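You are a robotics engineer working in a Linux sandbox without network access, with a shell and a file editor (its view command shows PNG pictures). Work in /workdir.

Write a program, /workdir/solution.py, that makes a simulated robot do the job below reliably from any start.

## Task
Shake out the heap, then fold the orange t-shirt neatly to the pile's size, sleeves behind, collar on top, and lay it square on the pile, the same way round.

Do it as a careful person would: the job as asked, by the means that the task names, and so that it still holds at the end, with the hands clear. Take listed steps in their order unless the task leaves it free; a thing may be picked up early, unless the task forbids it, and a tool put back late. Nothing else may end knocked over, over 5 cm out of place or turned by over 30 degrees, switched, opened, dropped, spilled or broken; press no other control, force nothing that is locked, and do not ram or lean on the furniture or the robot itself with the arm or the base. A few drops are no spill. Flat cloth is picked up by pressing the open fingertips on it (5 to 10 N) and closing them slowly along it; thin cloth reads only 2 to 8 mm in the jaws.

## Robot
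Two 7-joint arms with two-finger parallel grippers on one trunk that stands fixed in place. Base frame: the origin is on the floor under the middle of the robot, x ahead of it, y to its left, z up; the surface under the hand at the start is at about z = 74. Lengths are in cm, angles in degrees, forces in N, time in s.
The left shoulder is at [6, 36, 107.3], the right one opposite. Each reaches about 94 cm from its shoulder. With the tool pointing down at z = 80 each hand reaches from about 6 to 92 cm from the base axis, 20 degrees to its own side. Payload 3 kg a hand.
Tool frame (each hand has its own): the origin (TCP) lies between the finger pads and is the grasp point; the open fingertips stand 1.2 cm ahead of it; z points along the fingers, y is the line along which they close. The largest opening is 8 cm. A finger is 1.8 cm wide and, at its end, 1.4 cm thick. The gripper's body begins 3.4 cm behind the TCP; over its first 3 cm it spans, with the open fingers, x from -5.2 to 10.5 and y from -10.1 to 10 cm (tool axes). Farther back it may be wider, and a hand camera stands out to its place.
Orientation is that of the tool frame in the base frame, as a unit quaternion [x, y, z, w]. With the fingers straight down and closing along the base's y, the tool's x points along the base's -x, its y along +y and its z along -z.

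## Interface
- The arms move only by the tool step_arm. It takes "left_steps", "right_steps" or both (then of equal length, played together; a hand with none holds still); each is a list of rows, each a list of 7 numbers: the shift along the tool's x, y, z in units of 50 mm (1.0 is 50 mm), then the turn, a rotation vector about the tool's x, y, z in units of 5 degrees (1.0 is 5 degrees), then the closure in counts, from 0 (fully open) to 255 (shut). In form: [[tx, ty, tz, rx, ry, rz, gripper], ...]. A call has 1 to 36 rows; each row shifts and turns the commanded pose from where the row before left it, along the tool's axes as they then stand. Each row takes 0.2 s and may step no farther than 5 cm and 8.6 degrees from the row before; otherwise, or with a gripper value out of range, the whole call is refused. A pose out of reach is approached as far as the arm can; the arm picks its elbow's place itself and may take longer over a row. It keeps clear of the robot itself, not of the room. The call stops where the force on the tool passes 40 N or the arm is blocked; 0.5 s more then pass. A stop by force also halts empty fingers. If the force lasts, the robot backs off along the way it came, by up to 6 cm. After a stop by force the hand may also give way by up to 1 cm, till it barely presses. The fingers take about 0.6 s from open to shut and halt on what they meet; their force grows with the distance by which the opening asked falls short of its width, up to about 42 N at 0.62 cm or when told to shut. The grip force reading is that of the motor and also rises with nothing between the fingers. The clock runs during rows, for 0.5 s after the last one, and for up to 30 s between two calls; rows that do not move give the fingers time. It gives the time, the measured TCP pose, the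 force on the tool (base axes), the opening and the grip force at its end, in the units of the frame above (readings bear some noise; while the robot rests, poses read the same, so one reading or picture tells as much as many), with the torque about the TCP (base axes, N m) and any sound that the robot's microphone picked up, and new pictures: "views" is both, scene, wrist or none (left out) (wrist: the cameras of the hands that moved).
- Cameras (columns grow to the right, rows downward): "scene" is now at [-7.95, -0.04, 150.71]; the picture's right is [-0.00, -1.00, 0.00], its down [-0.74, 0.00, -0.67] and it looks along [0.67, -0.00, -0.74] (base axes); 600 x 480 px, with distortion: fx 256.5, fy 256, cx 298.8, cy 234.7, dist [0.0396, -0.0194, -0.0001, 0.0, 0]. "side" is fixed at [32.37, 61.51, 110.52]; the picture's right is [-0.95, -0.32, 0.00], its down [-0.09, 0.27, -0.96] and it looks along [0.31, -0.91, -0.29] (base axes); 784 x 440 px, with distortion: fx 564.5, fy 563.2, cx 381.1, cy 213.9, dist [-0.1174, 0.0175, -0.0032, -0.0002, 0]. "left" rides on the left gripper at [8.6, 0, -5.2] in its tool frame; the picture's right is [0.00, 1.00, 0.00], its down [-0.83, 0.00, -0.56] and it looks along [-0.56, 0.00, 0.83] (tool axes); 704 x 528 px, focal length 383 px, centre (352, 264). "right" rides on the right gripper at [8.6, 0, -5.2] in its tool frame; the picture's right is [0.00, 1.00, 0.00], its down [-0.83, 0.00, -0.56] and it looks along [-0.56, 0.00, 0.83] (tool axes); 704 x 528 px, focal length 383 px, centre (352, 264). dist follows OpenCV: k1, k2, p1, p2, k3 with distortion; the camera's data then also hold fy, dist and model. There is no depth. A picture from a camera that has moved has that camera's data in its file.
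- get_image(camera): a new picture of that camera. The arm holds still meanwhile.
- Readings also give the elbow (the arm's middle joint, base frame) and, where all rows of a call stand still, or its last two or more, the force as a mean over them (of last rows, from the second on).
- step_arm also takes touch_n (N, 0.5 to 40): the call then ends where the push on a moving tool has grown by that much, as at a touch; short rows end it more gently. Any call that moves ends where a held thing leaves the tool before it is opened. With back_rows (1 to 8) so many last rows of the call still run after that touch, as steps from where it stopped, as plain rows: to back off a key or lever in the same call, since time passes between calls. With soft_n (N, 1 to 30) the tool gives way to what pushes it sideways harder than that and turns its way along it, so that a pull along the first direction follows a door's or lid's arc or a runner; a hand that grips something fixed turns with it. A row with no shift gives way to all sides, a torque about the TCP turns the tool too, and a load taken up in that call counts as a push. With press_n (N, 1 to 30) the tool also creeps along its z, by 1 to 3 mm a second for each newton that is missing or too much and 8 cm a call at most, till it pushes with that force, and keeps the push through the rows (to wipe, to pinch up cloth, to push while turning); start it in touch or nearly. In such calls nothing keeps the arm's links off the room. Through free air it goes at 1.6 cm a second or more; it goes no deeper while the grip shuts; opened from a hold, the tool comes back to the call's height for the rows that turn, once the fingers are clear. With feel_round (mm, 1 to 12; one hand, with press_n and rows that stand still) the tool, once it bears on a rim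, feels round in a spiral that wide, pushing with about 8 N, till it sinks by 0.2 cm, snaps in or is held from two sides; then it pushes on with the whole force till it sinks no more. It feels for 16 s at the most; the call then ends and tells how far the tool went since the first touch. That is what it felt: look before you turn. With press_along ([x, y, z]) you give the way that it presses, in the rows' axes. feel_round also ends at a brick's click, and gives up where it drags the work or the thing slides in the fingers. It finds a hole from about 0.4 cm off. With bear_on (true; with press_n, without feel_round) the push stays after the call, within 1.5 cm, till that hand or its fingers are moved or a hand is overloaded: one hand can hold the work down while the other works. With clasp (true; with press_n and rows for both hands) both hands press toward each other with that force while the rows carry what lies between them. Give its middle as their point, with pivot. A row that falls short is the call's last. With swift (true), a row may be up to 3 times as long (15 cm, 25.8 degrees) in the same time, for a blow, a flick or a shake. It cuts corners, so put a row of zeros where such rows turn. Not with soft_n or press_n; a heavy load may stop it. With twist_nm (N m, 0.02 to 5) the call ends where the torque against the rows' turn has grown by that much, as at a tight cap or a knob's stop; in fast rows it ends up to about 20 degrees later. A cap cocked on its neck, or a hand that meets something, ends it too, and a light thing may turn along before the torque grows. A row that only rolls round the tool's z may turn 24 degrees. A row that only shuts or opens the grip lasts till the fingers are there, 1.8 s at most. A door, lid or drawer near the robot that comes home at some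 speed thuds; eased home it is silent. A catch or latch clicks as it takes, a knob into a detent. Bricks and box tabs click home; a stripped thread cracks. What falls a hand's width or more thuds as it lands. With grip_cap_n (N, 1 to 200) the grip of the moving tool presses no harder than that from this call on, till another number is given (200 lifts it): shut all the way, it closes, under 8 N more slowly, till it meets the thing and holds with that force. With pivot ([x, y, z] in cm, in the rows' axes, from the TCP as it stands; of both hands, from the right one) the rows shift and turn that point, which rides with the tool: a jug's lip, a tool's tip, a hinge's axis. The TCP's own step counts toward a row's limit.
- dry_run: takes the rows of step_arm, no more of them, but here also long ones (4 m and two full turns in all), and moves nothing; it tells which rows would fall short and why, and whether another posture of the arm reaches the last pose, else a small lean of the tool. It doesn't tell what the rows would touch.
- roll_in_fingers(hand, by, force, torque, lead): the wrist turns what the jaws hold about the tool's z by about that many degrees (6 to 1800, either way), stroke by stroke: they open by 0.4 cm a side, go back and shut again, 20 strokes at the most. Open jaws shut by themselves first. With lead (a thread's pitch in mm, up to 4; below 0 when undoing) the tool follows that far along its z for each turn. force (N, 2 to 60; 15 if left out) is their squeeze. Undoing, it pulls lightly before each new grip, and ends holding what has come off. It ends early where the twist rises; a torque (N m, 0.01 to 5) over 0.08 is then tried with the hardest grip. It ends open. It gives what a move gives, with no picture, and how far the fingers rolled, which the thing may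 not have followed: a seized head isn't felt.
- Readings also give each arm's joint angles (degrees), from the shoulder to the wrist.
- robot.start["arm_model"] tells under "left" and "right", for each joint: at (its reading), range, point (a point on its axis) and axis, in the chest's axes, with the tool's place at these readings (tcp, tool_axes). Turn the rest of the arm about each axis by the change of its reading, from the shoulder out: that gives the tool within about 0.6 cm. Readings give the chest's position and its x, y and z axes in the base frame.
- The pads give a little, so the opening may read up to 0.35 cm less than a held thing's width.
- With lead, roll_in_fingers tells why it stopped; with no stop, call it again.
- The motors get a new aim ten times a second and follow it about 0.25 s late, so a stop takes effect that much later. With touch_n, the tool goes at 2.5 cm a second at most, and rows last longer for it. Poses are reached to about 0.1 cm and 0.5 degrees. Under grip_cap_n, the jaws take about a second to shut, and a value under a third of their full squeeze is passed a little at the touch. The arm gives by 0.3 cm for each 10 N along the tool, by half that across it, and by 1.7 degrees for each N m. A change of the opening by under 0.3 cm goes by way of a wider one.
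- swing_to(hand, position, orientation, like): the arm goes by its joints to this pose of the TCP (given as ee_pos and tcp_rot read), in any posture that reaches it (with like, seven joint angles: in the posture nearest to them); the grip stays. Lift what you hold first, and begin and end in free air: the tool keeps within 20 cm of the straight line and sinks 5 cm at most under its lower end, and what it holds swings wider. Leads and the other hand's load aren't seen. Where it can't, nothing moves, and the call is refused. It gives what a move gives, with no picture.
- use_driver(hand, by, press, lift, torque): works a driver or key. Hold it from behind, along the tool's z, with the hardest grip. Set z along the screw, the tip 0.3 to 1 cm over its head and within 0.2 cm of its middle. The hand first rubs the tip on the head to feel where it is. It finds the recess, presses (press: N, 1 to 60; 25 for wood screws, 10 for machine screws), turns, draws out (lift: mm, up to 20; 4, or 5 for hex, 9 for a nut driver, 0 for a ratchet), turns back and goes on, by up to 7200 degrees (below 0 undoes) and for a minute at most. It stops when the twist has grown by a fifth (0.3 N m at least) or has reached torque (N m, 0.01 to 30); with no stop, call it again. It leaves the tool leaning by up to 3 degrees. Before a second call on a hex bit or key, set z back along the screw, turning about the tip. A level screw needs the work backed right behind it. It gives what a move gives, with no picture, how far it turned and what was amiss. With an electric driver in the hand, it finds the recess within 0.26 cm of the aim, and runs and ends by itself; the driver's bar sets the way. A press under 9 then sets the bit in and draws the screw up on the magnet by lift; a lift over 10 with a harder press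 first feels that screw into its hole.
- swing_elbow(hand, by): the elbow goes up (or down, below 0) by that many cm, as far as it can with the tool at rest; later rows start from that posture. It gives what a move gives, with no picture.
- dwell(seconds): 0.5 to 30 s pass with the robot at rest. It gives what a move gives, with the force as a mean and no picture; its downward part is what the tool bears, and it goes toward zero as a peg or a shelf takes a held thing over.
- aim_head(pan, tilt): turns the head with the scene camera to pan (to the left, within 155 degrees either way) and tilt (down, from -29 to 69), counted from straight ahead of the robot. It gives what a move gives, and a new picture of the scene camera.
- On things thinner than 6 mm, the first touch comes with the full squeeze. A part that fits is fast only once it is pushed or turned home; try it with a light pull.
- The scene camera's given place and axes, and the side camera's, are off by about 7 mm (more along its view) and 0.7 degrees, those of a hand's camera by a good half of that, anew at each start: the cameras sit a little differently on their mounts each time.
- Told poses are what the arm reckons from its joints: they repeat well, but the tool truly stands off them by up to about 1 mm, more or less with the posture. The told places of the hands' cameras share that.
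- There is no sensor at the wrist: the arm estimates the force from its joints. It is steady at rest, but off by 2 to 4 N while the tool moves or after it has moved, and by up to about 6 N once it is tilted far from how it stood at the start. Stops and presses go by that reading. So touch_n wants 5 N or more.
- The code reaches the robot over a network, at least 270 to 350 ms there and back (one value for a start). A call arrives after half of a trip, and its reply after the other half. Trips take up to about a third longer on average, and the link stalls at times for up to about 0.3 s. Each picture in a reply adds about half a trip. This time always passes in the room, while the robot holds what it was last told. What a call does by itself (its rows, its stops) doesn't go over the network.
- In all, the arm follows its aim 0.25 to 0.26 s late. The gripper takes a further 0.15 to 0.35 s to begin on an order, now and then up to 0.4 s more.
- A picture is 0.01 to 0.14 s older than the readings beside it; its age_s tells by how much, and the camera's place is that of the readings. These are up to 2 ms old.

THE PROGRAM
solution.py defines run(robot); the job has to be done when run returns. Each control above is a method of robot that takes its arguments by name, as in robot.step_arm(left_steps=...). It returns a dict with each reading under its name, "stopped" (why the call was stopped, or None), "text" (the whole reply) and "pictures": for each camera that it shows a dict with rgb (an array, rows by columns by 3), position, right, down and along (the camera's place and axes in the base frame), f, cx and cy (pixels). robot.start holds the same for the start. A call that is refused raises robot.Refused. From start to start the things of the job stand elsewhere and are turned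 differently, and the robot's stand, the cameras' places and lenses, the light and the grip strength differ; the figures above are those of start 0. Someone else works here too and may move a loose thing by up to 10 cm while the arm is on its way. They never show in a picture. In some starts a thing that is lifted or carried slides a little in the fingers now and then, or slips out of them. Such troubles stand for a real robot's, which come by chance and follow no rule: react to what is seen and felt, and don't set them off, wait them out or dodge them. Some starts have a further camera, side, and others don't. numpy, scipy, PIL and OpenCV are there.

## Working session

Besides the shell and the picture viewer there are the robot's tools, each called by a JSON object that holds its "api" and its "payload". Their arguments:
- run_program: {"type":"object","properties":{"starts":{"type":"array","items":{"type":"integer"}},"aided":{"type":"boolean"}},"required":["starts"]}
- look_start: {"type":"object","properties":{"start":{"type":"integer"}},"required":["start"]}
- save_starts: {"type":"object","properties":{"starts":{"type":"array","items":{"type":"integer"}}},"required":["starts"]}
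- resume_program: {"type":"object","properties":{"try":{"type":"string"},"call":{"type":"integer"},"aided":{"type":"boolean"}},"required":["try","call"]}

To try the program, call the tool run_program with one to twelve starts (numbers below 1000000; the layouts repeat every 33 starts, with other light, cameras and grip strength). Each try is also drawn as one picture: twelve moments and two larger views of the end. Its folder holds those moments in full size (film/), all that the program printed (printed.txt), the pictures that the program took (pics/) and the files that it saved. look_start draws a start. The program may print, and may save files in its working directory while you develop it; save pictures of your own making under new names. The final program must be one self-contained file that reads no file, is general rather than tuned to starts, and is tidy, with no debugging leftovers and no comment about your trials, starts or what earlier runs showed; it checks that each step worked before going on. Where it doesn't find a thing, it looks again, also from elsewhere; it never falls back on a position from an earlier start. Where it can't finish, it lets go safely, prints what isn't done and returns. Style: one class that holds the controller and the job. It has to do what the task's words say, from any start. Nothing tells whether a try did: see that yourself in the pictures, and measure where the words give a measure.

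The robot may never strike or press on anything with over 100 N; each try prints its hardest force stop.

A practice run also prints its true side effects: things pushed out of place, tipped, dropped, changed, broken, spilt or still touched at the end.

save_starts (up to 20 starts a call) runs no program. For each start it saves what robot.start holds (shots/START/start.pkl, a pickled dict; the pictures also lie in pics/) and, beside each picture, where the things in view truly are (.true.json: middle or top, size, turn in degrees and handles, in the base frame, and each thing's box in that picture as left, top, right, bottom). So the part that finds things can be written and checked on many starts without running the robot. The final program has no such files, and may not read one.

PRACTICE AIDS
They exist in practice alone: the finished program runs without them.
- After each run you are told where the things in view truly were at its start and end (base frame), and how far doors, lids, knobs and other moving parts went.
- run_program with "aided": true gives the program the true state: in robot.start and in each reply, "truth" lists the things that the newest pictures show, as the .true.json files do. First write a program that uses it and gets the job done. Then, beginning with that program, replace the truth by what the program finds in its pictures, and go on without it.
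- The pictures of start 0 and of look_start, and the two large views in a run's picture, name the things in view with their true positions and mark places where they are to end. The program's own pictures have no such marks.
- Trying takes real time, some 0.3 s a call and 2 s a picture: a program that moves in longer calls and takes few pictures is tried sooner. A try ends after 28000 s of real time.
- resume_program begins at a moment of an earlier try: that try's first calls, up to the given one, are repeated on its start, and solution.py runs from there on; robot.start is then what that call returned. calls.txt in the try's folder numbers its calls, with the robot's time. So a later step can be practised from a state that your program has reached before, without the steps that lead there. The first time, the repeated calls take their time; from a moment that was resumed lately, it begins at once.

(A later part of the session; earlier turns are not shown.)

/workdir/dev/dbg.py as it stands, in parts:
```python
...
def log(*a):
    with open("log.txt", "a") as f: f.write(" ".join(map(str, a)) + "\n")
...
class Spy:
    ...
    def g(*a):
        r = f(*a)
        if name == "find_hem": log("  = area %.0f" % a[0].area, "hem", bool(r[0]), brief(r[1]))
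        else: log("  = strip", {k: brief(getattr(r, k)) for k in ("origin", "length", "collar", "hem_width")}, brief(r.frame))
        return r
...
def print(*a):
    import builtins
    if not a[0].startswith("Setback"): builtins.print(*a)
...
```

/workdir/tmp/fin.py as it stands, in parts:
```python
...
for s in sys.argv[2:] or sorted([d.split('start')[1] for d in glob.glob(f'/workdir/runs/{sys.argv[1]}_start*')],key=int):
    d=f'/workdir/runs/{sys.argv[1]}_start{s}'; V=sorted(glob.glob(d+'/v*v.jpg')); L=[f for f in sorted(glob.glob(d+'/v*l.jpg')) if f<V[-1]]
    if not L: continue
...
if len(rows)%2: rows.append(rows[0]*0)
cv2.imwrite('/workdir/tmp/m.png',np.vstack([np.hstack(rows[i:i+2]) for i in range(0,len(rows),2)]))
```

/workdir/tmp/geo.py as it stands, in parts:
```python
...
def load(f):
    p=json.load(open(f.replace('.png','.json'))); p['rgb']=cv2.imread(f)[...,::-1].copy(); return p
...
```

```bash
cd /workdir && for s in 42 43 51 53 55 56 58 60 39; do echo "== $s"; grep -E "= strip|= top|= area.*origin" runs/031_start$s/log.txt | cut -c1-260; done
```

```text
== 42
  = top {'centre': [59.23, -26.93], 'axis': [1.0, -0.07], 'length': 22.55, 'width': 18.86, 'fill': 0.92, 'notch': 0.98}
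  = area 1498 hem True {'origin': [38.36, 18.85], 'axes': [[1.0, -0.01], [-0.01, -1.0]], 'length': 45.55, 'collar': 0.0, 'hem_width': 32.7, 'flaw': 0.77, 'face_up': 0.0}
  = strip {'origin': [37.69, -3.82], 'length': 45.45, 'collar': 9.58, 'hem_width': 26.49} {'centre': [53.67, 18.38], 'axis': [0.04, 1.0], 'length': 45.47, 'width': 34.76, 'fill': 0.77, 'notch': 1.12}
  = strip {'origin': [37.69, -3.54], 'length': 45.24, 'collar': 9.53, 'hem_width': 25.33} {'centre': [53.69, 18.77], 'axis': [0.03, 1.0], 'length': 45.37, 'width': 34.24, 'fill': 0.76, 'notch': 0.97}
  = strip {'origin': [38.76, -3.84], 'length': 45.1, 'collar': 9.75, 'hem_width': 19.56} {'centre': [48.21, 18.38], 'axis': [-0.02, 1.0], 'length': 45.32, 'width': 19.65, 'fill': 0.94, 'notch': 1.17}
  = strip {'origin': [37.43, 6.56], 'length': 24.08, 'collar': 9.23, 'hem_width': 20.45} {'centre': [48.22, 17.25], 'axis': [0.02, 1.0], 'length': 23.38, 'width': 20.49, 'fill': 0.91, 'notch': 1.07}
  = top {'centre': [59.24, -26.93], 'axis': [1.0, -0.07], 'length': 22.66, 'width': 18.92, 'fill': 0.92, 'notch': 1.03}
  = top {'centre': [60.06, -27.12], 'axis': [0.99, -0.11], 'length': 24.04, 'width': 19.43, 'fill': 0.9, 'notch': 0.94}
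  = top {'centre': [58.78, -27.05], 'axis': [0.99, -0.12], 'length': 23.19, 'width': 19.42, 'fill': 0.92, 'notch': 0.78}
== 43
  = top {'centre': [64.48, -27.54], 'axis': [1.0, -0.01], 'length': 22.41, 'width': 18.66, 'fill': 0.93, 'notch': 0.97}
  = area 1323 hem True {'origin': [36.32, 16.51], 'axes': [[1.0, -0.03], [-0.03, -1.0]], 'length': 43.89, 'collar': 0.0, 'hem_width': 32.07, 'flaw': 2.54, 'face_up': 1.0}
  = area 1346 hem True {'origin': [37.17, 17.64], 'axes': [[1.0, -0.04], [-0.04, -1.0]], 'length': 43.8, 'collar': 0.0, 'hem_width': 31.73, 'flaw': 1.21, 'face_up': 1.0}
  = strip {'origin': [38.28, -3.82], 'length': 44.01, 'collar': 9.45, 'hem_width': 24.55} {'centre': [53.78, 17.48], 'axis': [0.09, 1.0], 'length': 43.94, 'width': 35.0, 'fill': 0.74, 'notch': 1.23}
  = strip {'origin': [39.72, -3.93], 'length': 43.62, 'collar': 9.4, 'hem_width': 19.86} {'centre': [49.44, 17.48], 'axis': [-0.0, 1.0], 'length': 43.98, 'width': 20.2, 'fill': 0.92, 'notch': 1.1}
  = strip {'origin': [40.09, 6.96], 'length': 23.63, 'collar': 10.27, 'hem_width': 19.67} {'centre': [49.6, 18.77], 'axis': [-0.01, 1.0], 'length': 23.52, 'width': 20.03, 'fill': 0.92, 'notch': 1.08}
  = top {'centre': [64.49, -27.48], 'axis': [1.0, -0.01], 'length': 22.41, 'width': 18.73, 'fill': 0.93, 'notch': 0.98}
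  = top {'centre': [64.65, -27.26], 'axis': [1.0, -0.02], 'length': 23.83, 'width': 19.64, 'fill': 0.91, 'notch': 1.07}
== 51
  = top {'centre': [56.4, -36.23], 'axis': [0.9, -0.44], 'length': 22.57, 'width': 18.87, 'fill': 0.93, 'notch': 0.93}
  = area 1364 hem True {'origin': [37.15, 8.99], 'axes': [[1.0, -0.03], [-0.03, -1.0]], 'length': 44.5, 'collar': 0.0, 'hem_width': 31.89, 'flaw': 2.78, 'face_up': 1.0}
  = area 1465 hem True {'origin': [37.43, 8.64], 'axes': [[1.0, -0.01], [-0.01, -1.0]], 'length': 44.73, 'collar': 0.0, 'hem_width': 32.56, 'flaw': 0.76, 'face_up': 1.0}
  = strip {'origin': [37.62, -13.41], 'length': 45.07, 'collar': 9.47, 'hem_width': 25.5} {'centre': [53.85, 8.36], 'axis': [0.08, 1.0], 'length': 45.05, 'width': 34.83, 'fill': 0.74, 'notch': 1.2}
  = strip {'origin': [39.09, -13.91], 'length': 44.92, 'collar': 9.19, 'hem_width': 19.19} {'centre': [48.81, 8.36], 'axis': [0.0, 1.0], 'length': 44.95, 'width': 19.35, 'fill': 0.95, 'notch': 1.38}
  = strip {'origin': [39.23, 3.21], 'length': 23.64, 'collar': 9.22, 'hem_width': 19.69} {'centre': [48.93, 14.65], 'axis': [-0.01, 1.0], 'length': 23.26, 'width': 20.05, 'fill': 0.91, 'notch': 1.33}
  = top {'centre': [56.43, -36.28], 'axis': [0.9, -0.44], 'length': 22.54, 'width': 18.86, 'fill': 0.93, 'notch': 0.95}
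  = top {'centre': [56.31, -36.38], 'axis': [0.9, -0.44], 'length': 23.86, 'width': 19.5, 'fill': 0.92, 'notch': 0.96}
== 53
  = top {'centre': [56.03, -33.68], 'axis': [0.97, 0.25], 'length': 23.17, 'width': 19.2, 'fill': 0.93, 'notch': 1.0}
  = area 1322 hem True {'origin': [37.49, 11.6], 'axes': [[1.0, 0.02], [0.02, -1.0]], 'length': 44.4, 'collar': 0.0, 'hem_width': 30.21, 'flaw': 0.65, 'face_up': 0.0}
  = strip {'origin': [38.27, -9.13], 'length': 43.73, 'collar': 10.31, 'hem_width': 25.57} {'centre': [54.29, 11.89], 'axis': [0.05, 1.0], 'length': 44.21, 'width': 35.13, 'fill': 0.73, 'notch': 0.99}
  = strip {'origin': [38.69, -9.62], 'length': 44.01, 'collar': 10.58, 'hem_width': 25.92} {'centre': [55.29, 12.08], 'axis': [0.05, 1.0], 'length': 44.23, 'width': 36.01, 'fill': 0.75, 'notch': 0.88}
  = strip {'origin': [40.0, -9.81], 'length': 43.67, 'collar': 10.47, 'hem_width': 20.35} {'centre': [49.48, 11.97], 'axis': [-0.03, 1.0], 'length': 43.95, 'width': 20.53, 'fill': 0.94, 'notch': 0.76}
  = strip {'origin': [39.45, 5.39], 'length': 24.07, 'collar': 10.71, 'hem_width': 20.24} {'centre': [49.26, 17.61], 'axis': [-0.05, 1.0], 'length': 24.18, 'width': 20.76, 'fill': 0.92, 'notch': 0.81}
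  = top {'centre': [56.01, -33.66], 'axis': [0.97, 0.25], 'length': 23.15, 'width': 19.23, 'fill': 0.93, 'notch': 0.97}
  = top {'centre': [56.61, -34.49], 'axis': [0.98, 0.21], 'length': 25.87, 'width': 21.25, 'fill': 0.91, 'notch': 0.83}
  = top {'centre': [56.22, -33.99], 'axis': [0.98, 0.21], 'length': 25.87, 'width': 21.14, 'fill': 0.91, 'notch': 0.82}
  = top {'centre': [55.91, -33.59], 'axis': [0.98, 0.21], 'length': 25.78, 'width': 21.04, 'fill': 0.9, 'notch': 0.82}
== 55
  = top {'centre': [58.52, -32.55], 'axis': [0.98, -0.19], 'length': 22.68, 'width': 18.98, 'fill': 0.93, 'notch': 0.98}
  = area 1341 hem True {'origin': [37.23, 12.44], 'axes': [[1.0, 0.03], [0.03, -1.0]], 'length': 44.69, 'collar': 0.0, 'hem_width': 31.77, 'flaw': 0.85, 'face_up': 0.0}
  = strip {'origin': [38.05, -8.93], 'length': 44.6, 'collar': 9.57, 'hem_width': 25.11} {'centre': [53.74, 12.72], 'axis': [0.08, 1.0], 'length': 44.49, 'width': 36.17, 'fill': 0.73, 'notch': 0.75}
  = strip {'origin': [38.64, -8.36], 'length': 44.36, 'collar': 9.19, 'hem_width': 25.95} {'centre': [54.64, 13.07], 'axis': [0.04, 1.0], 'length': 44.95, 'width': 34.48, 'fill': 0.75, 'notch': 0.93}
  = strip {'origin': [39.78, -8.53], 'length': 44.23, 'collar': 9.31, 'hem_width': 18.53} {'centre': [48.67, 13.27], 'axis': [-0.02, 1.0], 'length': 44.3, 'width': 18.93, 'fill': 0.95, 'notch': 1.12}
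  = strip {'origin': [40.24, 7.28], 'length': 22.57, 'collar': 9.74, 'hem_width': 18.68} {'centre': [49.52, 18.62], 'axis': [-0.02, 1.0], 'length': 22.41, 'width': 19.37, 'fill': 0.93, 'notch': 1.09}
  = top {'centre': [58.55, -32.55], 'axis': [0.98, -0.19], 'length': 22.69, 'width': 19.01, 'fill': 0.92, 'notch': 1.0}
  = top {'centre': [57.87, -32.65], 'axis': [0.99, -0.13], 'length': 23.21, 'width': 19.49, 'fill': 0.92, 'notch': 0.92}
  = top {'centre': [58.91, -32.78], 'axis': [0.99, -0.13], 'length': 23.24, 'width': 19.58, 'fill': 0.91, 'notch': 1.03}
== 56
  = top {'centre': [56.05, -35.68], 'axis': [0.95, -0.32], 'length': 22.48, 'width': 18.68, 'fill': 0.93, 'notch': 0.92}
  = area 1385 hem True {'origin': [36.55, 10.0], 'axes': [[1.0, 0.02], [0.02, -1.0]], 'length': 44.72, 'collar': 0.0, 'hem_width': 32.56, 'flaw': 0.68, 'face_up': 0.0}
  = strip {'origin': [38.65, -12.8], 'length': 45.15, 'collar': 10.24, 'hem_width': 25.48} {'centre': [54.18, 9.3], 'axis': [0.04, 1.0], 'length': 45.23, 'width': 36.72, 'fill': 0.73, 'notch': 0.78}
  = strip {'origin': [38.6, -11.79], 'length': 44.81, 'collar': 9.22, 'hem_width': 26.85} {'centre': [55.03, 9.96], 'axis': [0.03, 1.0], 'length': 45.31, 'width': 34.74, 'fill': 0.76, 'notch': 1.01}
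  = strip {'origin': [40.05, -12.08], 'length': 44.64, 'collar': 9.6, 'hem_width': 18.15} {'centre': [48.81, 10.11], 'axis': [-0.03, 1.0], 'length': 44.62, 'width': 18.7, 'fill': 0.95, 'notch': 1.26}
  = strip {'origin': [39.57, 5.14], 'length': 22.84, 'collar': 9.41, 'hem_width': 18.43} {'centre': [48.67, 16.44], 'axis': [-0.02, 1.0], 'length': 22.56, 'width': 18.74, 'fill': 0.93, 'notch': 1.31}
  = top {'centre': [56.1, -35.65], 'axis': [0.95, -0.32], 'length': 22.47, 'width': 18.66, 'fill': 0.93, 'notch': 0.91}
  = top {'centre': [55.75, -35.34], 'axis': [0.95, -0.33], 'length': 23.06, 'width': 18.87, 'fill': 0.91, 'notch': 1.0}
== 58
  = top {'centre': [61.23, -35.07], 'axis': [0.99, -0.12], 'length': 22.54, 'width': 18.72, 'fill': 0.93, 'notch': 1.07}
  = area 1271 hem True {'origin': [37.04, 10.26], 'axes': [[1.0, -0.05], [-0.05, -1.0]], 'length': 43.8, 'collar': 0.0, 'hem_width': 31.31, 'flaw': 1.9, 'face_up': 0.0}
  = strip {'origin': [38.61, -10.73], 'length': 43.68, 'collar': 9.48, 'hem_width': 24.76} {'centre': [53.68, 10.65], 'axis': [0.05, 1.0], 'length': 44.16, 'width': 34.9, 'fill': 0.73, 'notch': 0.87}
  = strip {'origin': [39.01, -10.92], 'length': 43.75, 'collar': 9.26, 'hem_width': 24.58} {'centre': [54.39, 10.53], 'axis': [0.05, 1.0], 'length': 43.91, 'width': 34.03, 'fill': 0.74, 'notch': 1.09}
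  = strip {'origin': [40.38, -10.97], 'length': 43.63, 'collar': 9.38, 'hem_width': 18.64} {'centre': [49.16, 10.61], 'axis': [-0.02, 1.0], 'length': 43.54, 'width': 18.91, 'fill': 0.94, 'notch': 0.99}
  = strip {'origin': [40.13, 5.06], 'length': 22.7, 'collar': 9.53, 'hem_width': 18.5} {'centre': [49.19, 16.59], 'axis': [-0.01, 1.0], 'length': 22.66, 'width': 19.16, 'fill': 0.93, 'notch': 1.05}
  = top {'centre': [61.18, -35.07], 'axis': [0.99, -0.12], 'length': 22.48, 'width': 18.7, 'fill': 0.93, 'notch': 0.99}
  = top {'centre': [61.13, -35.5], 'axis': [1.0, -0.04], 'length': 23.96, 'width': 19.13, 'fill': 0.91, 'notch': 1.08}
  = top {'centre': [61.11, -34.71], 'axis': [1.0, -0.02], 'length': 23.74, 'width': 19.12, 'fill': 0.91, 'notch': 0.9}
== 60
  = top {'centre': [57.92, -28.57], 'axis': [0.9, -0.43], 'length': 22.76, 'width': 19.29, 'fill': 0.91, 'notch': 1.0}
  = area 1140 hem True {'origin': [74.03, 9.86], 'axes': [[-0.94, 0.34], [0.34, 0.94]], 'length': 41.51, 'collar': 0.0, 'hem_width': 27.95, 'flaw': 4.68, 'face_up': 1.0}
  = area 1172 hem True {'origin': [31.47, 17.62], 'axes': [[1.0, 0.01], [0.01, -1.0]], 'length': 40.29, 'collar': 0.0, 'hem_width': 31.43, 'flaw': 4.24, 'face_up': 0.0}
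  = area 1357 hem True {'origin': [37.62, 16.08], 'axes': [[1.0, 0.02], [0.02, -1.0]], 'length': 43.4, 'collar': 0.0, 'hem_width': 32.28, 'flaw': 1.19, 'face_up': 0.0}
  = strip {'origin': [38.81, -4.32], 'length': 44.31, 'collar': 8.13, 'hem_width': 24.66} {'centre': [53.96, 17.24], 'axis': [0.06, 1.0], 'length': 44.73, 'width': 34.71, 'fill': 0.74, 'notch': 0.83}
  = strip {'origin': [38.49, -4.8], 'length': 44.21, 'collar': 8.69, 'hem_width': 24.24} {'centre': [53.79, 16.51], 'axis': [0.06, 1.0], 'length': 44.81, 'width': 34.73, 'fill': 0.73, 'notch': 1.18}
  = strip {'origin': [39.79, -5.12], 'length': 44.06, 'collar': 9.13, 'hem_width': 18.7} {'centre': [48.77, 16.83], 'axis': [-0.01, 1.0], 'length': 44.1, 'width': 19.57, 'fill': 0.95, 'notch': 1.01}
  = strip {'origin': [39.61, 7.46], 'length': 22.91, 'collar': 9.89, 'hem_width': 19.93} {'centre': [49.45, 18.98], 'axis': [-0.01, 1.0], 'length': 22.84, 'width': 20.59, 'fill': 0.92, 'notch': 1.11}
  = top {'centre': [57.98, -28.43], 'axis': [0.9, -0.43], 'length': 22.69, 'width': 18.99, 'fill': 0.93, 'notch': 0.99}
  = top {'centre': [56.97, -27.88], 'axis': [0.88, -0.48], 'length': 23.98, 'width': 20.37, 'fill': 0.9, 'notch': 1.14}
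  = top {'centre': [58.32, -28.89], 'axis': [0.87, -0.49], 'length': 24.17, 'width': 20.37, 'fill': 0.9, 'notch': 1.29}
== 39
  = top {'centre': [67.61, -22.72], 'axis': [0.87, 0.49], 'length': 21.93, 'width': 18.29, 'fill': 0.93, 'notch': 0.87}
  = area 1328 hem True {'origin': [39.71, 21.45], 'axes': [[1.0, -0.0], [-0.0, -1.0]], 'length': 44.39, 'collar': 0.0, 'hem_width': 31.71, 'flaw': 1.34, 'face_up': 0.0}
  = strip {'origin': [40.92, 1.41], 'length': 44.46, 'collar': 9.4, 'hem_width': 25.26} {'centre': [56.34, 23.06], 'axis': [0.07, 1.0], 'length': 44.83, 'width': 35.41, 'fill': 0.74, 'notch': 0.92}
  = strip {'origin': [41.32, 1.32], 'length': 44.61, 'collar': 8.51, 'hem_width': 25.59} {'centre': [56.94, 22.75], 'axis': [0.04, 1.0], 'length': 45.77, 'width': 34.62, 'fill': 0.74, 'notch': 1.14}
  = strip {'origin': [42.8, 0.83], 'length': 44.55, 'collar': 9.08, 'hem_width': 16.56} {'centre': [50.92, 22.72], 'axis': [-0.02, 1.0], 'length': 45.07, 'width': 17.62, 'fill': 0.93, 'notch': 1.1}
  = strip {'origin': [42.94, 5.23], 'length': 23.04, 'collar': 9.01, 'hem_width': 17.3} {'centre': [50.85, 17.09], 'axis': [-0.02, 1.0], 'length': 22.87, 'width': 18.04, 'fill': 0.92, 'notch': 1.68}
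  = top {'centre': [67.63, -22.71], 'axis': [0.87, 0.49], 'length': 21.96, 'width': 18.32, 'fill': 0.93, 'notch': 0.91}
  = top {'centre': [67.05, -22.83], 'axis': [0.89, 0.47], 'length': 21.94, 'width': 17.22, 'fill': 0.94, 'notch': 0.94}
  = area 1301 hem True {'origin': [39.12, 23.03], 'axes': [[1.0, -0.07], [-0.07, -1.0]], 'length': 43.93, 'collar': 0.0, 'hem_width': 31.04, 'flaw': 2.58, 'face_up': 1.0}
  = area 1346 hem True {'origin': [39.52, 21.96], 'axes': [[1.0, -0.06], [-0.06, -1.0]], 'length': 44.0, 'collar': 0.0, 'hem_width': 31.1, 'flaw': 0.87, 'face_up': 1.0}
  = strip {'origin': [41.29, 1.67], 'length': 44.54, 'collar': 8.59, 'hem_width': 25.69} {'centre': [57.58, 23.17], 'axis': [0.06, 1.0], 'length': 44.87, 'width': 35.68, 'fill': 0.73, 'notch': 0.73}
  = strip {'origin': [42.83, 1.22], 'length': 44.44, 'collar': 9.9, 'hem_width': 17.38} {'centre': [50.97, 23.33], 'axis': [-0.02, 1.0], 'length': 44.32, 'width': 18.31, 'fill': 0.93, 'notch': 1.51}
```

```bash
cd /workdir && cat > tmp/fin2.py <<'E'
import sys,cv2,glob,numpy as np,re
# fin2.py RUN starts: strip, packet, first and last view on the pile (first attempt that reached the pile)
rows=[]
for s in sys.argv[2:]:
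    d=f'/workdir/runs/{sys.argv[1]}_start{s}'; A=sorted(glob.glob(d+'/v*.jpg'))
    k=[i for i in range(1,len(A)-1) if A[i][-5]=='v' and A[i+1][-5]=='v' and A[i-1][-5]=='l']
    if not k: continue
    i=k[0]; j=i+1
    while j+1<len(A) and A[j+1][-5]=='v': j+=1
    r=[]
    for f,w in((A[i-2],340),(A[i-1],200)):
        im=cv2.imread(f); m=(im[...,2]>1.7*im[...,0].astype(float))&(im[...,2]>im[...,1]); c=np.median(np.argwhere(m),0); r.append(cv2.getRectSubPix(im,(w,210),(c[1],c[0])))
    r+=[cv2.imread(f)[105:315,130:330] for f in (A[i],A[i+1],A[j])]
    r=np.hstack(r); cv2.putText(r,s,(2,14),0,.5,(255,255,255),1); rows.append(r)
cv2.imwrite('/workdir/tmp/m.png',np.vstack(rows))
E
python3 tmp/fin2.py 031 53 42 43 60 39
```

```text
(no output)
```

View /workdir/tmp/m.png

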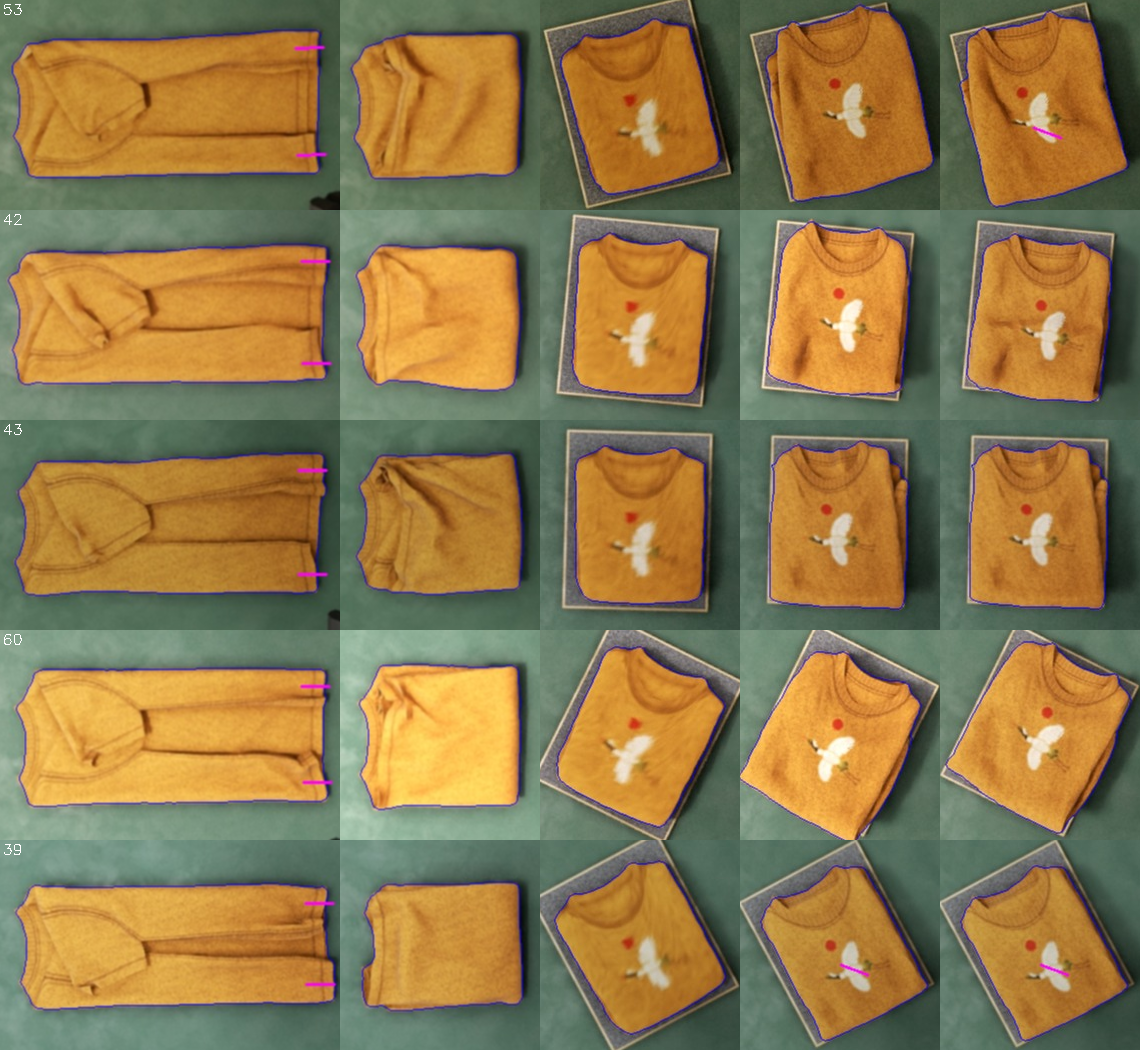

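```bash
cd /workdir && for s in 39 42 43 51 53 55 56 58 60; do echo "== $s"; grep -E "  state" runs/031_start$s/log.txt | sed -n 2p | cut -c1-330; python3 - <<E
import json,glob
for c in ('left','right'):
    f=sorted(glob.glob('runs/031_start$s/pics/*_%s.json'%c))[1]; j=json.load(open(f)); print(c,j['f'],j['cx'],j['cy'],j['position'])
E
done; grep -n "fold_in_half" runs/031_start53/log.txt | cut -c1-260; grep -n "fold_in_half" runs/031_start39/log.txt | cut -c1-260
```

```text
== 39
  state {'camera_error': {'left': [-0.1, 0.04], 'right': [-0.08, -0.27]}, 'table': [[34.73, -54.0], [114.43, 73.74]], 'pile': {'centre': [67.61, -22.72], 'axis': [0.87, 0.49], 'length': 21.93, 'width': 18.29, 'fill': 0.93, 'notch': 0.87}, 'pile_z': 79.16, 'near_x': 42.73}
left 382.6 352.0 264.0 [55.92, 11.4, 127.31]
right 382.6 352.0 264.0 [68.51, -22.93, 127.17]
== 42
  state {'camera_error': {'left': [-0.09, -0.26], 'right': [-0.04, 0.45]}, 'table': [[23.29, -53.29], [102.29, 73.39]], 'pile': {'centre': [59.23, -26.93], 'axis': [1.0, -0.07], 'length': 22.55, 'width': 18.86, 'fill': 0.92, 'notch': 0.98}, 'pile_z': 79.12, 'near_x': 40.0}
left 382.6 352.0 264.0 [56.06, 10.9, 127.34]
right 382.6 352.0 264.0 [58.07, -26.62, 127.2]
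== 43
  state {'camera_error': {'left': [-0.2, -0.3], 'right': [-0.02, 0.08]}, 'table': [[29.14, -59.57], [106.72, 66.57]], 'pile': {'centre': [64.48, -27.54], 'axis': [1.0, -0.01], 'length': 22.41, 'width': 18.66, 'fill': 0.93, 'notch': 0.97}, 'pile_z': 78.72, 'near_x': 40.0}
left 382.6 352.0 264.0 [56.05, 4.9, 127.29]
right 382.6 352.0 264.0 [64.27, -28.45, 127.16]
== 51
  state {'camera_error': {'left': [0.68, -0.22], 'right': [0.48, -0.26]}, 'table': [[25.14, -69.71], [105.76, 57.71]], 'pile': {'centre': [56.4, -36.23], 'axis': [0.9, -0.44], 'length': 22.57, 'width': 18.87, 'fill': 0.93, 'notch': 0.93}, 'pile_z': 79.13, 'near_x': 40.0}
left 382.6 352.0 264.0 [56.09, 4.86, 127.29]
right 382.6 352.0 264.0 [56.94, -37.1, 127.22]
== 53
  state {'camera_error': {'left': [0.07, 0.09], 'right': [-0.09, 0.82]}, 'table': [[24.0, -57.63], [102.4, 69.0]], 'pile': {'centre': [56.03, -33.68], 'axis': [0.97, 0.25], 'length': 23.17, 'width': 19.2, 'fill': 0.93, 'notch': 1.0}, 'pile_z': 78.64, 'near_x': 40.0}
left 382.6 352.0 264.0 [55.92, 6.51, 127.34]
right 382.6 352.0 264.0 [55.91, -32.87, 127.2]
== 55
  state {'camera_error': {'left': [0.6, -0.44], 'right': [0.09, 0.68]}, 'table': [[24.29, -58.42], [102.41, 67.85]], 'pile': {'centre': [58.52, -32.55], 'axis': [0.98, -0.19], 'length': 22.68, 'width': 18.98, 'fill': 0.93, 'notch': 0.98}, 'pile_z': 79.1, 'near_x': 40.0}
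left 382.6 352.0 264.0 [55.94, 6.04, 127.3]
right 382.6 352.0 264.0 [58.22, -32.31, 127.15]
== 56
  state {'camera_error': {'left': [-0.07, 0.36], 'right': [0.38, -0.73]}, 'table': [[24.86, -63.43], [102.73, 62.57]], 'pile': {'centre': [56.05, -35.68], 'axis': [0.95, -0.32], 'length': 22.48, 'width': 18.68, 'fill': 0.93, 'notch': 0.92}, 'pile_z': 78.71, 'near_x': 40.0}
left 382.6 352.0 264.0 [56.07, 5.03, 127.25]
right 382.6 352.0 264.0 [56.05, -35.35, 127.17]
== 58
  state {'camera_error': {'left': [-0.42, 0.07], 'right': [0.11, -0.29]}, 'table': [[31.29, -63.43], [110.86, 63.71]], 'pile': {'centre': [61.23, -35.07], 'axis': [0.99, -0.12], 'length': 22.54, 'width': 18.72, 'fill': 0.93, 'notch': 1.07}, 'pile_z': 78.83, 'near_x': 40.0}
left 382.6 352.0 264.0 [55.93, 5.05, 127.26]
right 382.6 352.0 264.0 [62.95, -34.77, 127.18]
== 60
  state {'camera_error': {'left': [-0.43, -0.03], 'right': [0.36, -0.02]}, 'table': [[24.57, -61.14], [105.57, 67.95]], 'pile': {'centre': [57.92, -28.57], 'axis': [0.9, -0.43], 'length': 22.76, 'width': 19.29, 'fill': 0.91, 'notch': 1.0}, 'pile_z': 79.15, 'near_x': 40.0}
left 382.6 352.0 264.0 [55.93, 5.02, 127.23]
right 382.6 352.0 264.0 [59.15, -29.72, 127.17]
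160:#126 [1438s t=372.4] fold_in_half | l [57.0, 23.0, 78.2] F[1, -1, 0] g0.29/27 e[29, 33, 130] | r [42.0, 22.5, 78.1] F[0, 0, -2] g0.29/27 e[27, -16, 123] 
164:    at ['fold_to', 'fold_in_half', 'let_go', 'move'] | ['right hand out of reach, approached as far as the arm can: row 15 (row 15: the arm would meet the other arm; short by 2.6 cm and 3.0 degrees)']
157:#123 [1333s t=360.1] fold_in_half | l [56.2, 25.2, 78.3] F[0, 0, 4] g0.24/27 e[29, 47, 128] | r [44.7, 24.9, 78.4] F[0, -2, 1] g0.32/18 e[25, -14, 122] 
161:    at ['fold_to', 'fold_in_half', 'let_go', 'move'] | ['right hand out of reach, approached as far as the arm can: row 13 (row 13: the arm would meet the other arm; short by 1.2 cm and 1.0 degrees)']
425:    return self.fold_to(self.fold_in_half, strip, self.pile.length, self.pile.width, tries=3).frame
430:  File "solution.py", line 726, in fold_in_half
```

```bash
cd /workdir && sed -n '/#120 /,/#137 /p' runs/031_start53/log.txt | cut -c1-330
```

```text
#120 get_image {'camera': 'left'}
      truth {'top_z': 77.3, 'own_corners': [[55.9, -9.1, 74.9], [45.5, -8.3, 74.5], [53.3, 26.0, 74.6], [45.8, 22.8, 76.2]], 'lies_open': 0.56, 'neck': [50.6, 33.6, 74.2]}
  = strip {'origin': [40.0, -9.81], 'length': 43.67, 'collar': 10.47, 'hem_width': 20.35} {'centre': [49.48, 11.97], 'axis': [-0.03, 1.0], 'length': 43.95, 'width': 20.53, 'fill': 0.94, 'notch': 0.76}
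  > pinch [{'left': {'at': [57.82, -8.28], 'yaw': -178.94, 'lean': [-11.91, -5.22]}, 'right': {'at': [42.48, -8.56], 'yaw': 1.06, 'lean': [17.09, -4.68]}}] {}
#121 [1314s t=352.4] touch | l [57.9, -8.4, 78.5] F[0, 0, 0] g3.96/0 e[29, 18, 122] | r [42.6, -8.6, 78.4] F[0, 0, -2] g3.96/0 e[24, -29, 133] 
#122 [1323s t=355.1] touch | l [57.9, -8.4, 76.2] F[0, -1, 2] g3.96/0 e[30, 18, 120] | r [42.5, -8.5, 76.1] F[-1, -1, 1] g3.92/0 e[26, -28, 132] STOP row 9 (right hand): the force on the tool changed by as much as was a
#123 [1375s t=362.7] close | l [57.9, -8.4, 75.8] F[0, 1, 7] g0.4/7 e[30, 18, 120] | r [42.6, -8.5, 75.8] F[-1, 4, 6] g0.32/13 e[26, -28, 132] 
#124 [1385s t=364.3] close | l [57.8, -8.4, 75.8] F[1, 0, 4] g0.4/7 e[30, 18, 120] | r [42.6, -8.5, 75.9] F[-1, 3, 3] g0.32/13 e[26, -28, 132] 
#125 [1401s t=367.2] close | l [57.9, -8.4, 76.0] F[1, 0, 0] g0.29/27 e[30, 18, 120] | r [42.6, -8.4, 76.0] F[-1, 1, 0] g0.29/27 e[26, -28, 132] 
#126 [1438s t=372.4] fold_in_half | l [57.0, 23.0, 78.2] F[1, -1, 0] g0.29/27 e[29, 33, 130] | r [42.0, 22.5, 78.1] F[0, 0, -2] g0.29/27 e[27, -16, 123] 
#127 [1463s t=377.6] let_go | l [57.0, 31.9, 90.7] F[0, -1, 1] g1.98/0 e[19, 39, 137] | r [48.0, 17.4, 89.6] F[0, 3, -2] g1.98/0 e[28, -23, 128] 
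    NOTE right hand out of reach, approached as far as the arm can: row 15 (row 15: the arm would meet the other arm; short by 2.6 cm and 3.0 degrees)
  > recover ['a hand did not get to its place'] {}
    at ['fold_to', 'fold_in_half', 'let_go', 'move'] | ['right hand out of reach, approached as far as the arm can: row 15 (row 15: the arm would meet the other arm; short by 2.6 cm and 3.0 degrees)']
#128 [1464s t=380.4] let_go | r [48.0, 17.4, 94.0] F[-1, 1, -3] g1.98/0 e[26, -24, 130] 
    NOTE right hand out of reach, approached as far as the arm can: row 10 (row 10: the arm would meet the other arm; short by 0.9 cm and 0.0 degrees)
#129 [1466s t=383.6] let_go | l [57.1, 31.8, 97.6] F[2, 0, 1] g1.98/0 e[15, 36, 139] 
    NOTE left hand out of reach, approached as far as the arm can: row 12 (row 12: the arm would meet the other arm; short by 0.0 cm and 3.0 degrees)
#130 [1468s t=387.4] swing | r [50.0, -33.6, 102.0] F[1, 2, 0] g1.98/0 e[6, -36, 140] 
#131 [1470s t=389.2] picture_from | l [57.1, 31.8, 97.6] F[1, 0, 0] g7.99/0 e[15, 36, 139] 
#132 [1472s t=393.8] swing | l [57.0, 2.2, 118.0] F[1, 0, 2] g7.99/0 e[20, 19, 132] 
#133 get_image {'camera': 'left'}
      truth {'top_z': 78.7, 'own_corners': [[55.6, 24.8, 76.5], [43.8, 24.7, 76.6], [52.9, 21.5, 74.5], [45.5, 18.0, 75.7]], 'lies_open': 0.3, 'neck': [50.1, 29.2, 74.2]}
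  = strip {'origin': [39.45, 5.39], 'length': 24.07, 'collar': 10.71, 'hem_width': 20.24} {'centre': [49.26, 17.61], 'axis': [-0.05, 1.0], 'length': 24.18, 'width': 20.76, 'fill': 0.92, 'notch': 0.81}
#134 [1475s t=397.6] swing | l [50.0, 53.4, 102.0] F[2, -1, 2] g7.99/0 e[9, 37, 140] 
#135 [1476s t=399.4] picture_from | r [50.0, -33.6, 101.9] F[-2, 0, -1] g7.99/0 e[6, -36, 140] 
#136 [1478s t=402.5] swing | r [52.1, -32.2, 118.0] F[0, 2, -3] g7.99/0 e[-4, -38, 138] 
#137 get_image {'camera': 'right'}
```

```bash
cd /workdir && cat > tmp/pin.py <<'E'
# pin.py RUNS: the fold-line pinches
import sys,glob,re,ast
for r in sys.argv[1:]:
  for d in sorted(glob.glob(f'/workdir/runs/{r}_start*'),key=lambda d:int(d.split('start')[1])):
    L=open(d+'/log.txt').read().split('\n')
    for i,l in enumerate(L):
        if '> pinch' not in l: continue
        seg=[]
        for m in L[i+1:]:
            if '> pinch' in m: break
            seg.append(m)
            if '= strip' in m or '= area' in m: break
        t='\n'.join(seg)
        if '] lift ' not in t or '] shake_out' in t or '= strip' not in t: continue
        c=[m for m in seg if '] close ' in m]; lf=[m for m in seg if '] lift ' in m][-1]; ld=[m for m in seg if '] lay_down ' in m] or [lf]
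        f=lambda m:re.findall(r'\| (\w) \[[^,]+, [^,]+, ([\d.]+)\] F\[(.*?)\] g([\d.]+)/(\d+)',m)
        s=ast.literal_eval(re.search(r'= strip (\{.*?\})',t)[1])
        a=f(c[0])
        print(r,d.split('start')[1].rjust(2),' '.join('%s z%s F%-2s g%-4s>%-4s>%-4s'%(x[0],x[1],x[2].split(', ')[2],x[3],y[3],w[3]) for x,y,w in zip(a,f(lf),f(ld[-1]))),len(c),'c%.1f h%.1f l%.1f'%(s['collar'],s['hem_width'],s['length']))
E
python3 tmp/pin.py 028 030 031
```

```text
028  0 l z75.6 F7  g0.46>0.38>0.38 r z75.5 F5  g0.32>0.29>0.29 3 c9.8 h25.2 l44.5
028  0 l z75.6 F6  g0.29>0.29>0.29 r z75.5 F6  g0.38>0.38>0.35 2 c8.4 h26.1 l44.4
028  1 l z75.6 F7  g0.39>0.39>0.39 r z75.6 F8  g0.39>0.37>0.36 2 c10.3 h24.9 l43.4
028  1 l z75.6 F8  g0.33>0.32>0.32 r z75.6 F7  g0.39>0.39>0.39 2 c8.2 h26.0 l43.4
028  2 l z75.6 F7  g0.37>0.35>0.35 r z75.6 F7  g0.45>0.34>0.32 3 c8.4 h24.8 l44.2
028  3 l z75.5 F7  g0.4 >0.4 >0.4  r z75.6 F8  g0.32>0.31>0.31 2 c9.6 h24.2 l44.9
028  3 l z75.6 F8  g0.39>0.31>0.31 r z75.6 F7  g0.25>0.25>0.24 3 c9.2 h27.1 l44.4
028  5 l z75.6 F7  g0.4 >0.38>0.38 r z75.5 F6  g0.36>0.36>0.34 2 c9.0 h24.4 l43.5
028  5 l z75.6 F8  g0.34>0.32>0.32 r z75.5 F9  g0.46>0.34>0.34 3 c9.0 h24.9 l43.6
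028  6 l z75.6 F8  g0.42>0.34>0.34 r z75.6 F7  g0.3 >0.3 >0.3  3 c7.9 h24.9 l43.8
028  6 l z75.6 F7  g0.42>0.34>0.34 r z75.6 F7  g0.34>0.34>0.34 3 c8.5 h24.1 l44.0
028  7 l z75.7 F7  g0.35>0.26>0.26 r z75.6 F7  g0.35>0.29>0.29 3 c8.3 h25.2 l43.8
028  7 l z75.6 F6  g0.35>0.35>0.35 r z75.6 F6  g0.32>0.29>0.29 2 c8.2 h23.7 l44.0
028  8 l z75.6 F7  g0.42>0.34>0.36 r z75.6 F7  g0.42>0.29>0.29 3 c8.8 h25.8 l44.8
028  8 l z75.6 F7  g0.34>0.34>0.34 r z75.6 F7  g0.26>0.26>0.23 2 c9.9 h25.1 l44.7
028 11 l z75.6 F8  g0.34>0.34>0.34 r z75.5 F7  g0.38>0.3 >0.29 3 c9.7 h25.5 l44.6
028 11 l z75.6 F6  g0.36>0.29>0.29 r z75.6 F7  g0.21>0.21>0.21 3 c9.4 h26.0 l43.8
028 13 l z75.5 F8  g0.37>0.37>0.37 r z75.5 F7  g0.41>0.33>0.33 3 c8.9 h25.2 l45.1
028 13 l z75.6 F8  g0.37>0.3 >0.3  r z75.6 F6  g0.33>0.33>0.33 3 c8.8 h25.6 l44.9
028 24 l z75.6 F7  g0.31>0.31>0.31 r z75.6 F8  g0.4 >0.28>0.28 3 c9.5 h24.9 l45.3
031 39 l z75.5 F7  g0.4 >0.4 >0.4  r z75.6 F9  g0.28>0.28>0.24 2 c9.4 h25.3 l44.5
031 39 l z75.6 F8  g0.44>0.32>0.32 r z75.6 F8  g0.36>0.28>0.24 3 c8.5 h25.6 l44.6
031 39 l z75.6 F7  g0.4 >0.32>0.32 r z75.6 F8  g0.28>0.2 >0.2  3 c8.6 h25.7 l44.5
031 42 l z75.6 F8  g0.42>0.34>0.34 r z75.5 F7  g0.34>0.34>0.34 3 c9.6 h26.5 l45.5
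031 42 l z75.6 F7  g0.38>0.34>0.34 r z75.5 F6  g0.38>0.3 >0.3  3 c9.5 h25.3 l45.2
031 43 l z75.5 F7  g0.42>0.34>0.31 r z75.5 F7  g0.42>0.34>0.34 3 c9.4 h24.6 l44.0
031 45 l z75.6 F7  g0.38>0.35>0.35 r z75.6 F6  g0.4 >0.38>0.38 2 c7.8 h24.3 l42.1
031 45 l z75.6 F5  g0.35>0.33>0.33 r z75.6 F7  g0.42>0.35>0.35 3 c8.4 h23.9 l43.5
031 45 l z75.7 F7  g0.35>0.35>0.35 r z75.6 F6  g0.35>0.25>0.25 3 c11.8 h24.2 l44.6
031 45 l z75.6 F8  g0.4 >0.38>0.38 r z75.6 F6  g0.35>0.35>0.33 2 c8.0 h23.7 l43.3
031 45 l z75.6 F7  g0.33>0.33>0.33 r z75.6 F7  g0.4 >0.35>0.35 3 c8.6 h24.1 l43.5
031 47 l z75.6 F8  g0.36>0.34>0.34 r z75.6 F6  g0.25>0.21>0.21 3 c9.7 h28.3 l43.1
031 47 l z75.6 F7  g0.36>0.3 >0.3  r z75.6 F7  g0.29>0.29>0.29 3 c9.4 h26.7 l43.5
031 49 l z75.6 F6  g0.42>0.42>0.42 r z75.6 F7  g0.28>0.22>0.22 3 c8.2 h23.3 l43.8
031 49 l z75.6 F6  g0.36>0.31>0.31 r z75.6 F7  g0.34>0.31>0.31 3 c11.3 h25.6 l43.1
031 49 l z75.6 F7  g0.34>0.31>0.28 r z75.5 F7  g0.42>0.34>0.34 3 c15.7 h24.8 l39.9
031 49 l z75.6 F8  g0.34>0.31>0.31 r z75.6 F7  g0.34>0.34>0.34 2 c11.1 h25.1 l44.4
031 51 l z75.6 F7  g0.4 >0.3 >0.29 r z75.6 F7  g0.43>0.42>0.4  3 c9.5 h25.5 l45.1
031 53 l z75.7 F8  g0.36>0.36>0.36 r z75.6 F7  g0.29>0.25>0.25 2 c10.3 h25.6 l43.7
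031 53 l z75.6 F5  g0.32>0.32>0.32 r z75.5 F8  g0.47>0.4 >0.4  3 c10.6 h25.9 l44.0
031 55 l z75.5 F7  g0.42>0.34>0.34 r z75.5 F7  g0.34>0.34>0.34 3 c9.6 h25.1 l44.6
031 55 l z75.5 F8  g0.36>0.31>0.31 r z75.5 F8  g0.36>0.31>0.31 3 c9.2 h25.9 l44.4
031 56 l z75.6 F6  g0.39>0.31>0.31 r z75.6 F7  g0.39>0.39>0.36 3 c10.2 h25.5 l45.1
031 56 l z75.6 F8  g0.31>0.31>0.31 r z75.6 F6  g0.34>0.26>0.26 3 c9.2 h26.9 l44.8
031 58 l z75.6 F8  g0.38>0.35>0.35 r z75.6 F6  g0.35>0.34>0.34 2 c9.5 h24.8 l43.7
031 58 l z75.6 F7  g0.35>0.35>0.35 r z75.6 F7  g0.82>0.35>0.35 2 c9.3 h24.6 l43.8
031 60 l z75.6 F8  g0.38>0.38>0.36 r z75.5 F7  g0.34>0.33>0.33 2 c8.1 h24.7 l44.3
031 60 l z75.6 F7  g0.34>0.33>0.34 r z75.6 F6  g0.4 >0.34>0.34 3 c8.7 h24.2 l44.2
```

```bash
cd /workdir && cat tmp/g2.py; python3 tmp/g2.py 031 45,47,49 200 8
```

```text
import sys,cv2,numpy as np,glob
# g2.py run start [width] [cols] [slice]: all look pictures of one start
run,s=sys.argv[1:3]; W=int(sys.argv[3]) if sys.argv[3:] else 270; C=int(sys.argv[4]) if sys.argv[4:] else 7; sl=eval('np.s_[%s]'%(sys.argv[5] if sys.argv[5:] else '1:'))
out=[]
for no in s.split(','):
    r=[]
    for f in sorted(glob.glob(f'/workdir/runs/{run}_start{no}/v*.jpg'))[sl]:
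        im=cv2.resize(cv2.imread(f),(W,W*42//46),interpolation=cv2.INTER_AREA); cv2.putText(im,no+':'+f.split('/')[-1][1:-4],(2,12),0,.45,(255,255,255),1); r.append(im)
    while len(r)%C: r.append(r[0]*0)
    out+=[np.hstack(r[i:i+C]) for i in range(0,len(r),C)]
cv2.imwrite('/workdir/tmp/m.png',np.vstack(out))
```

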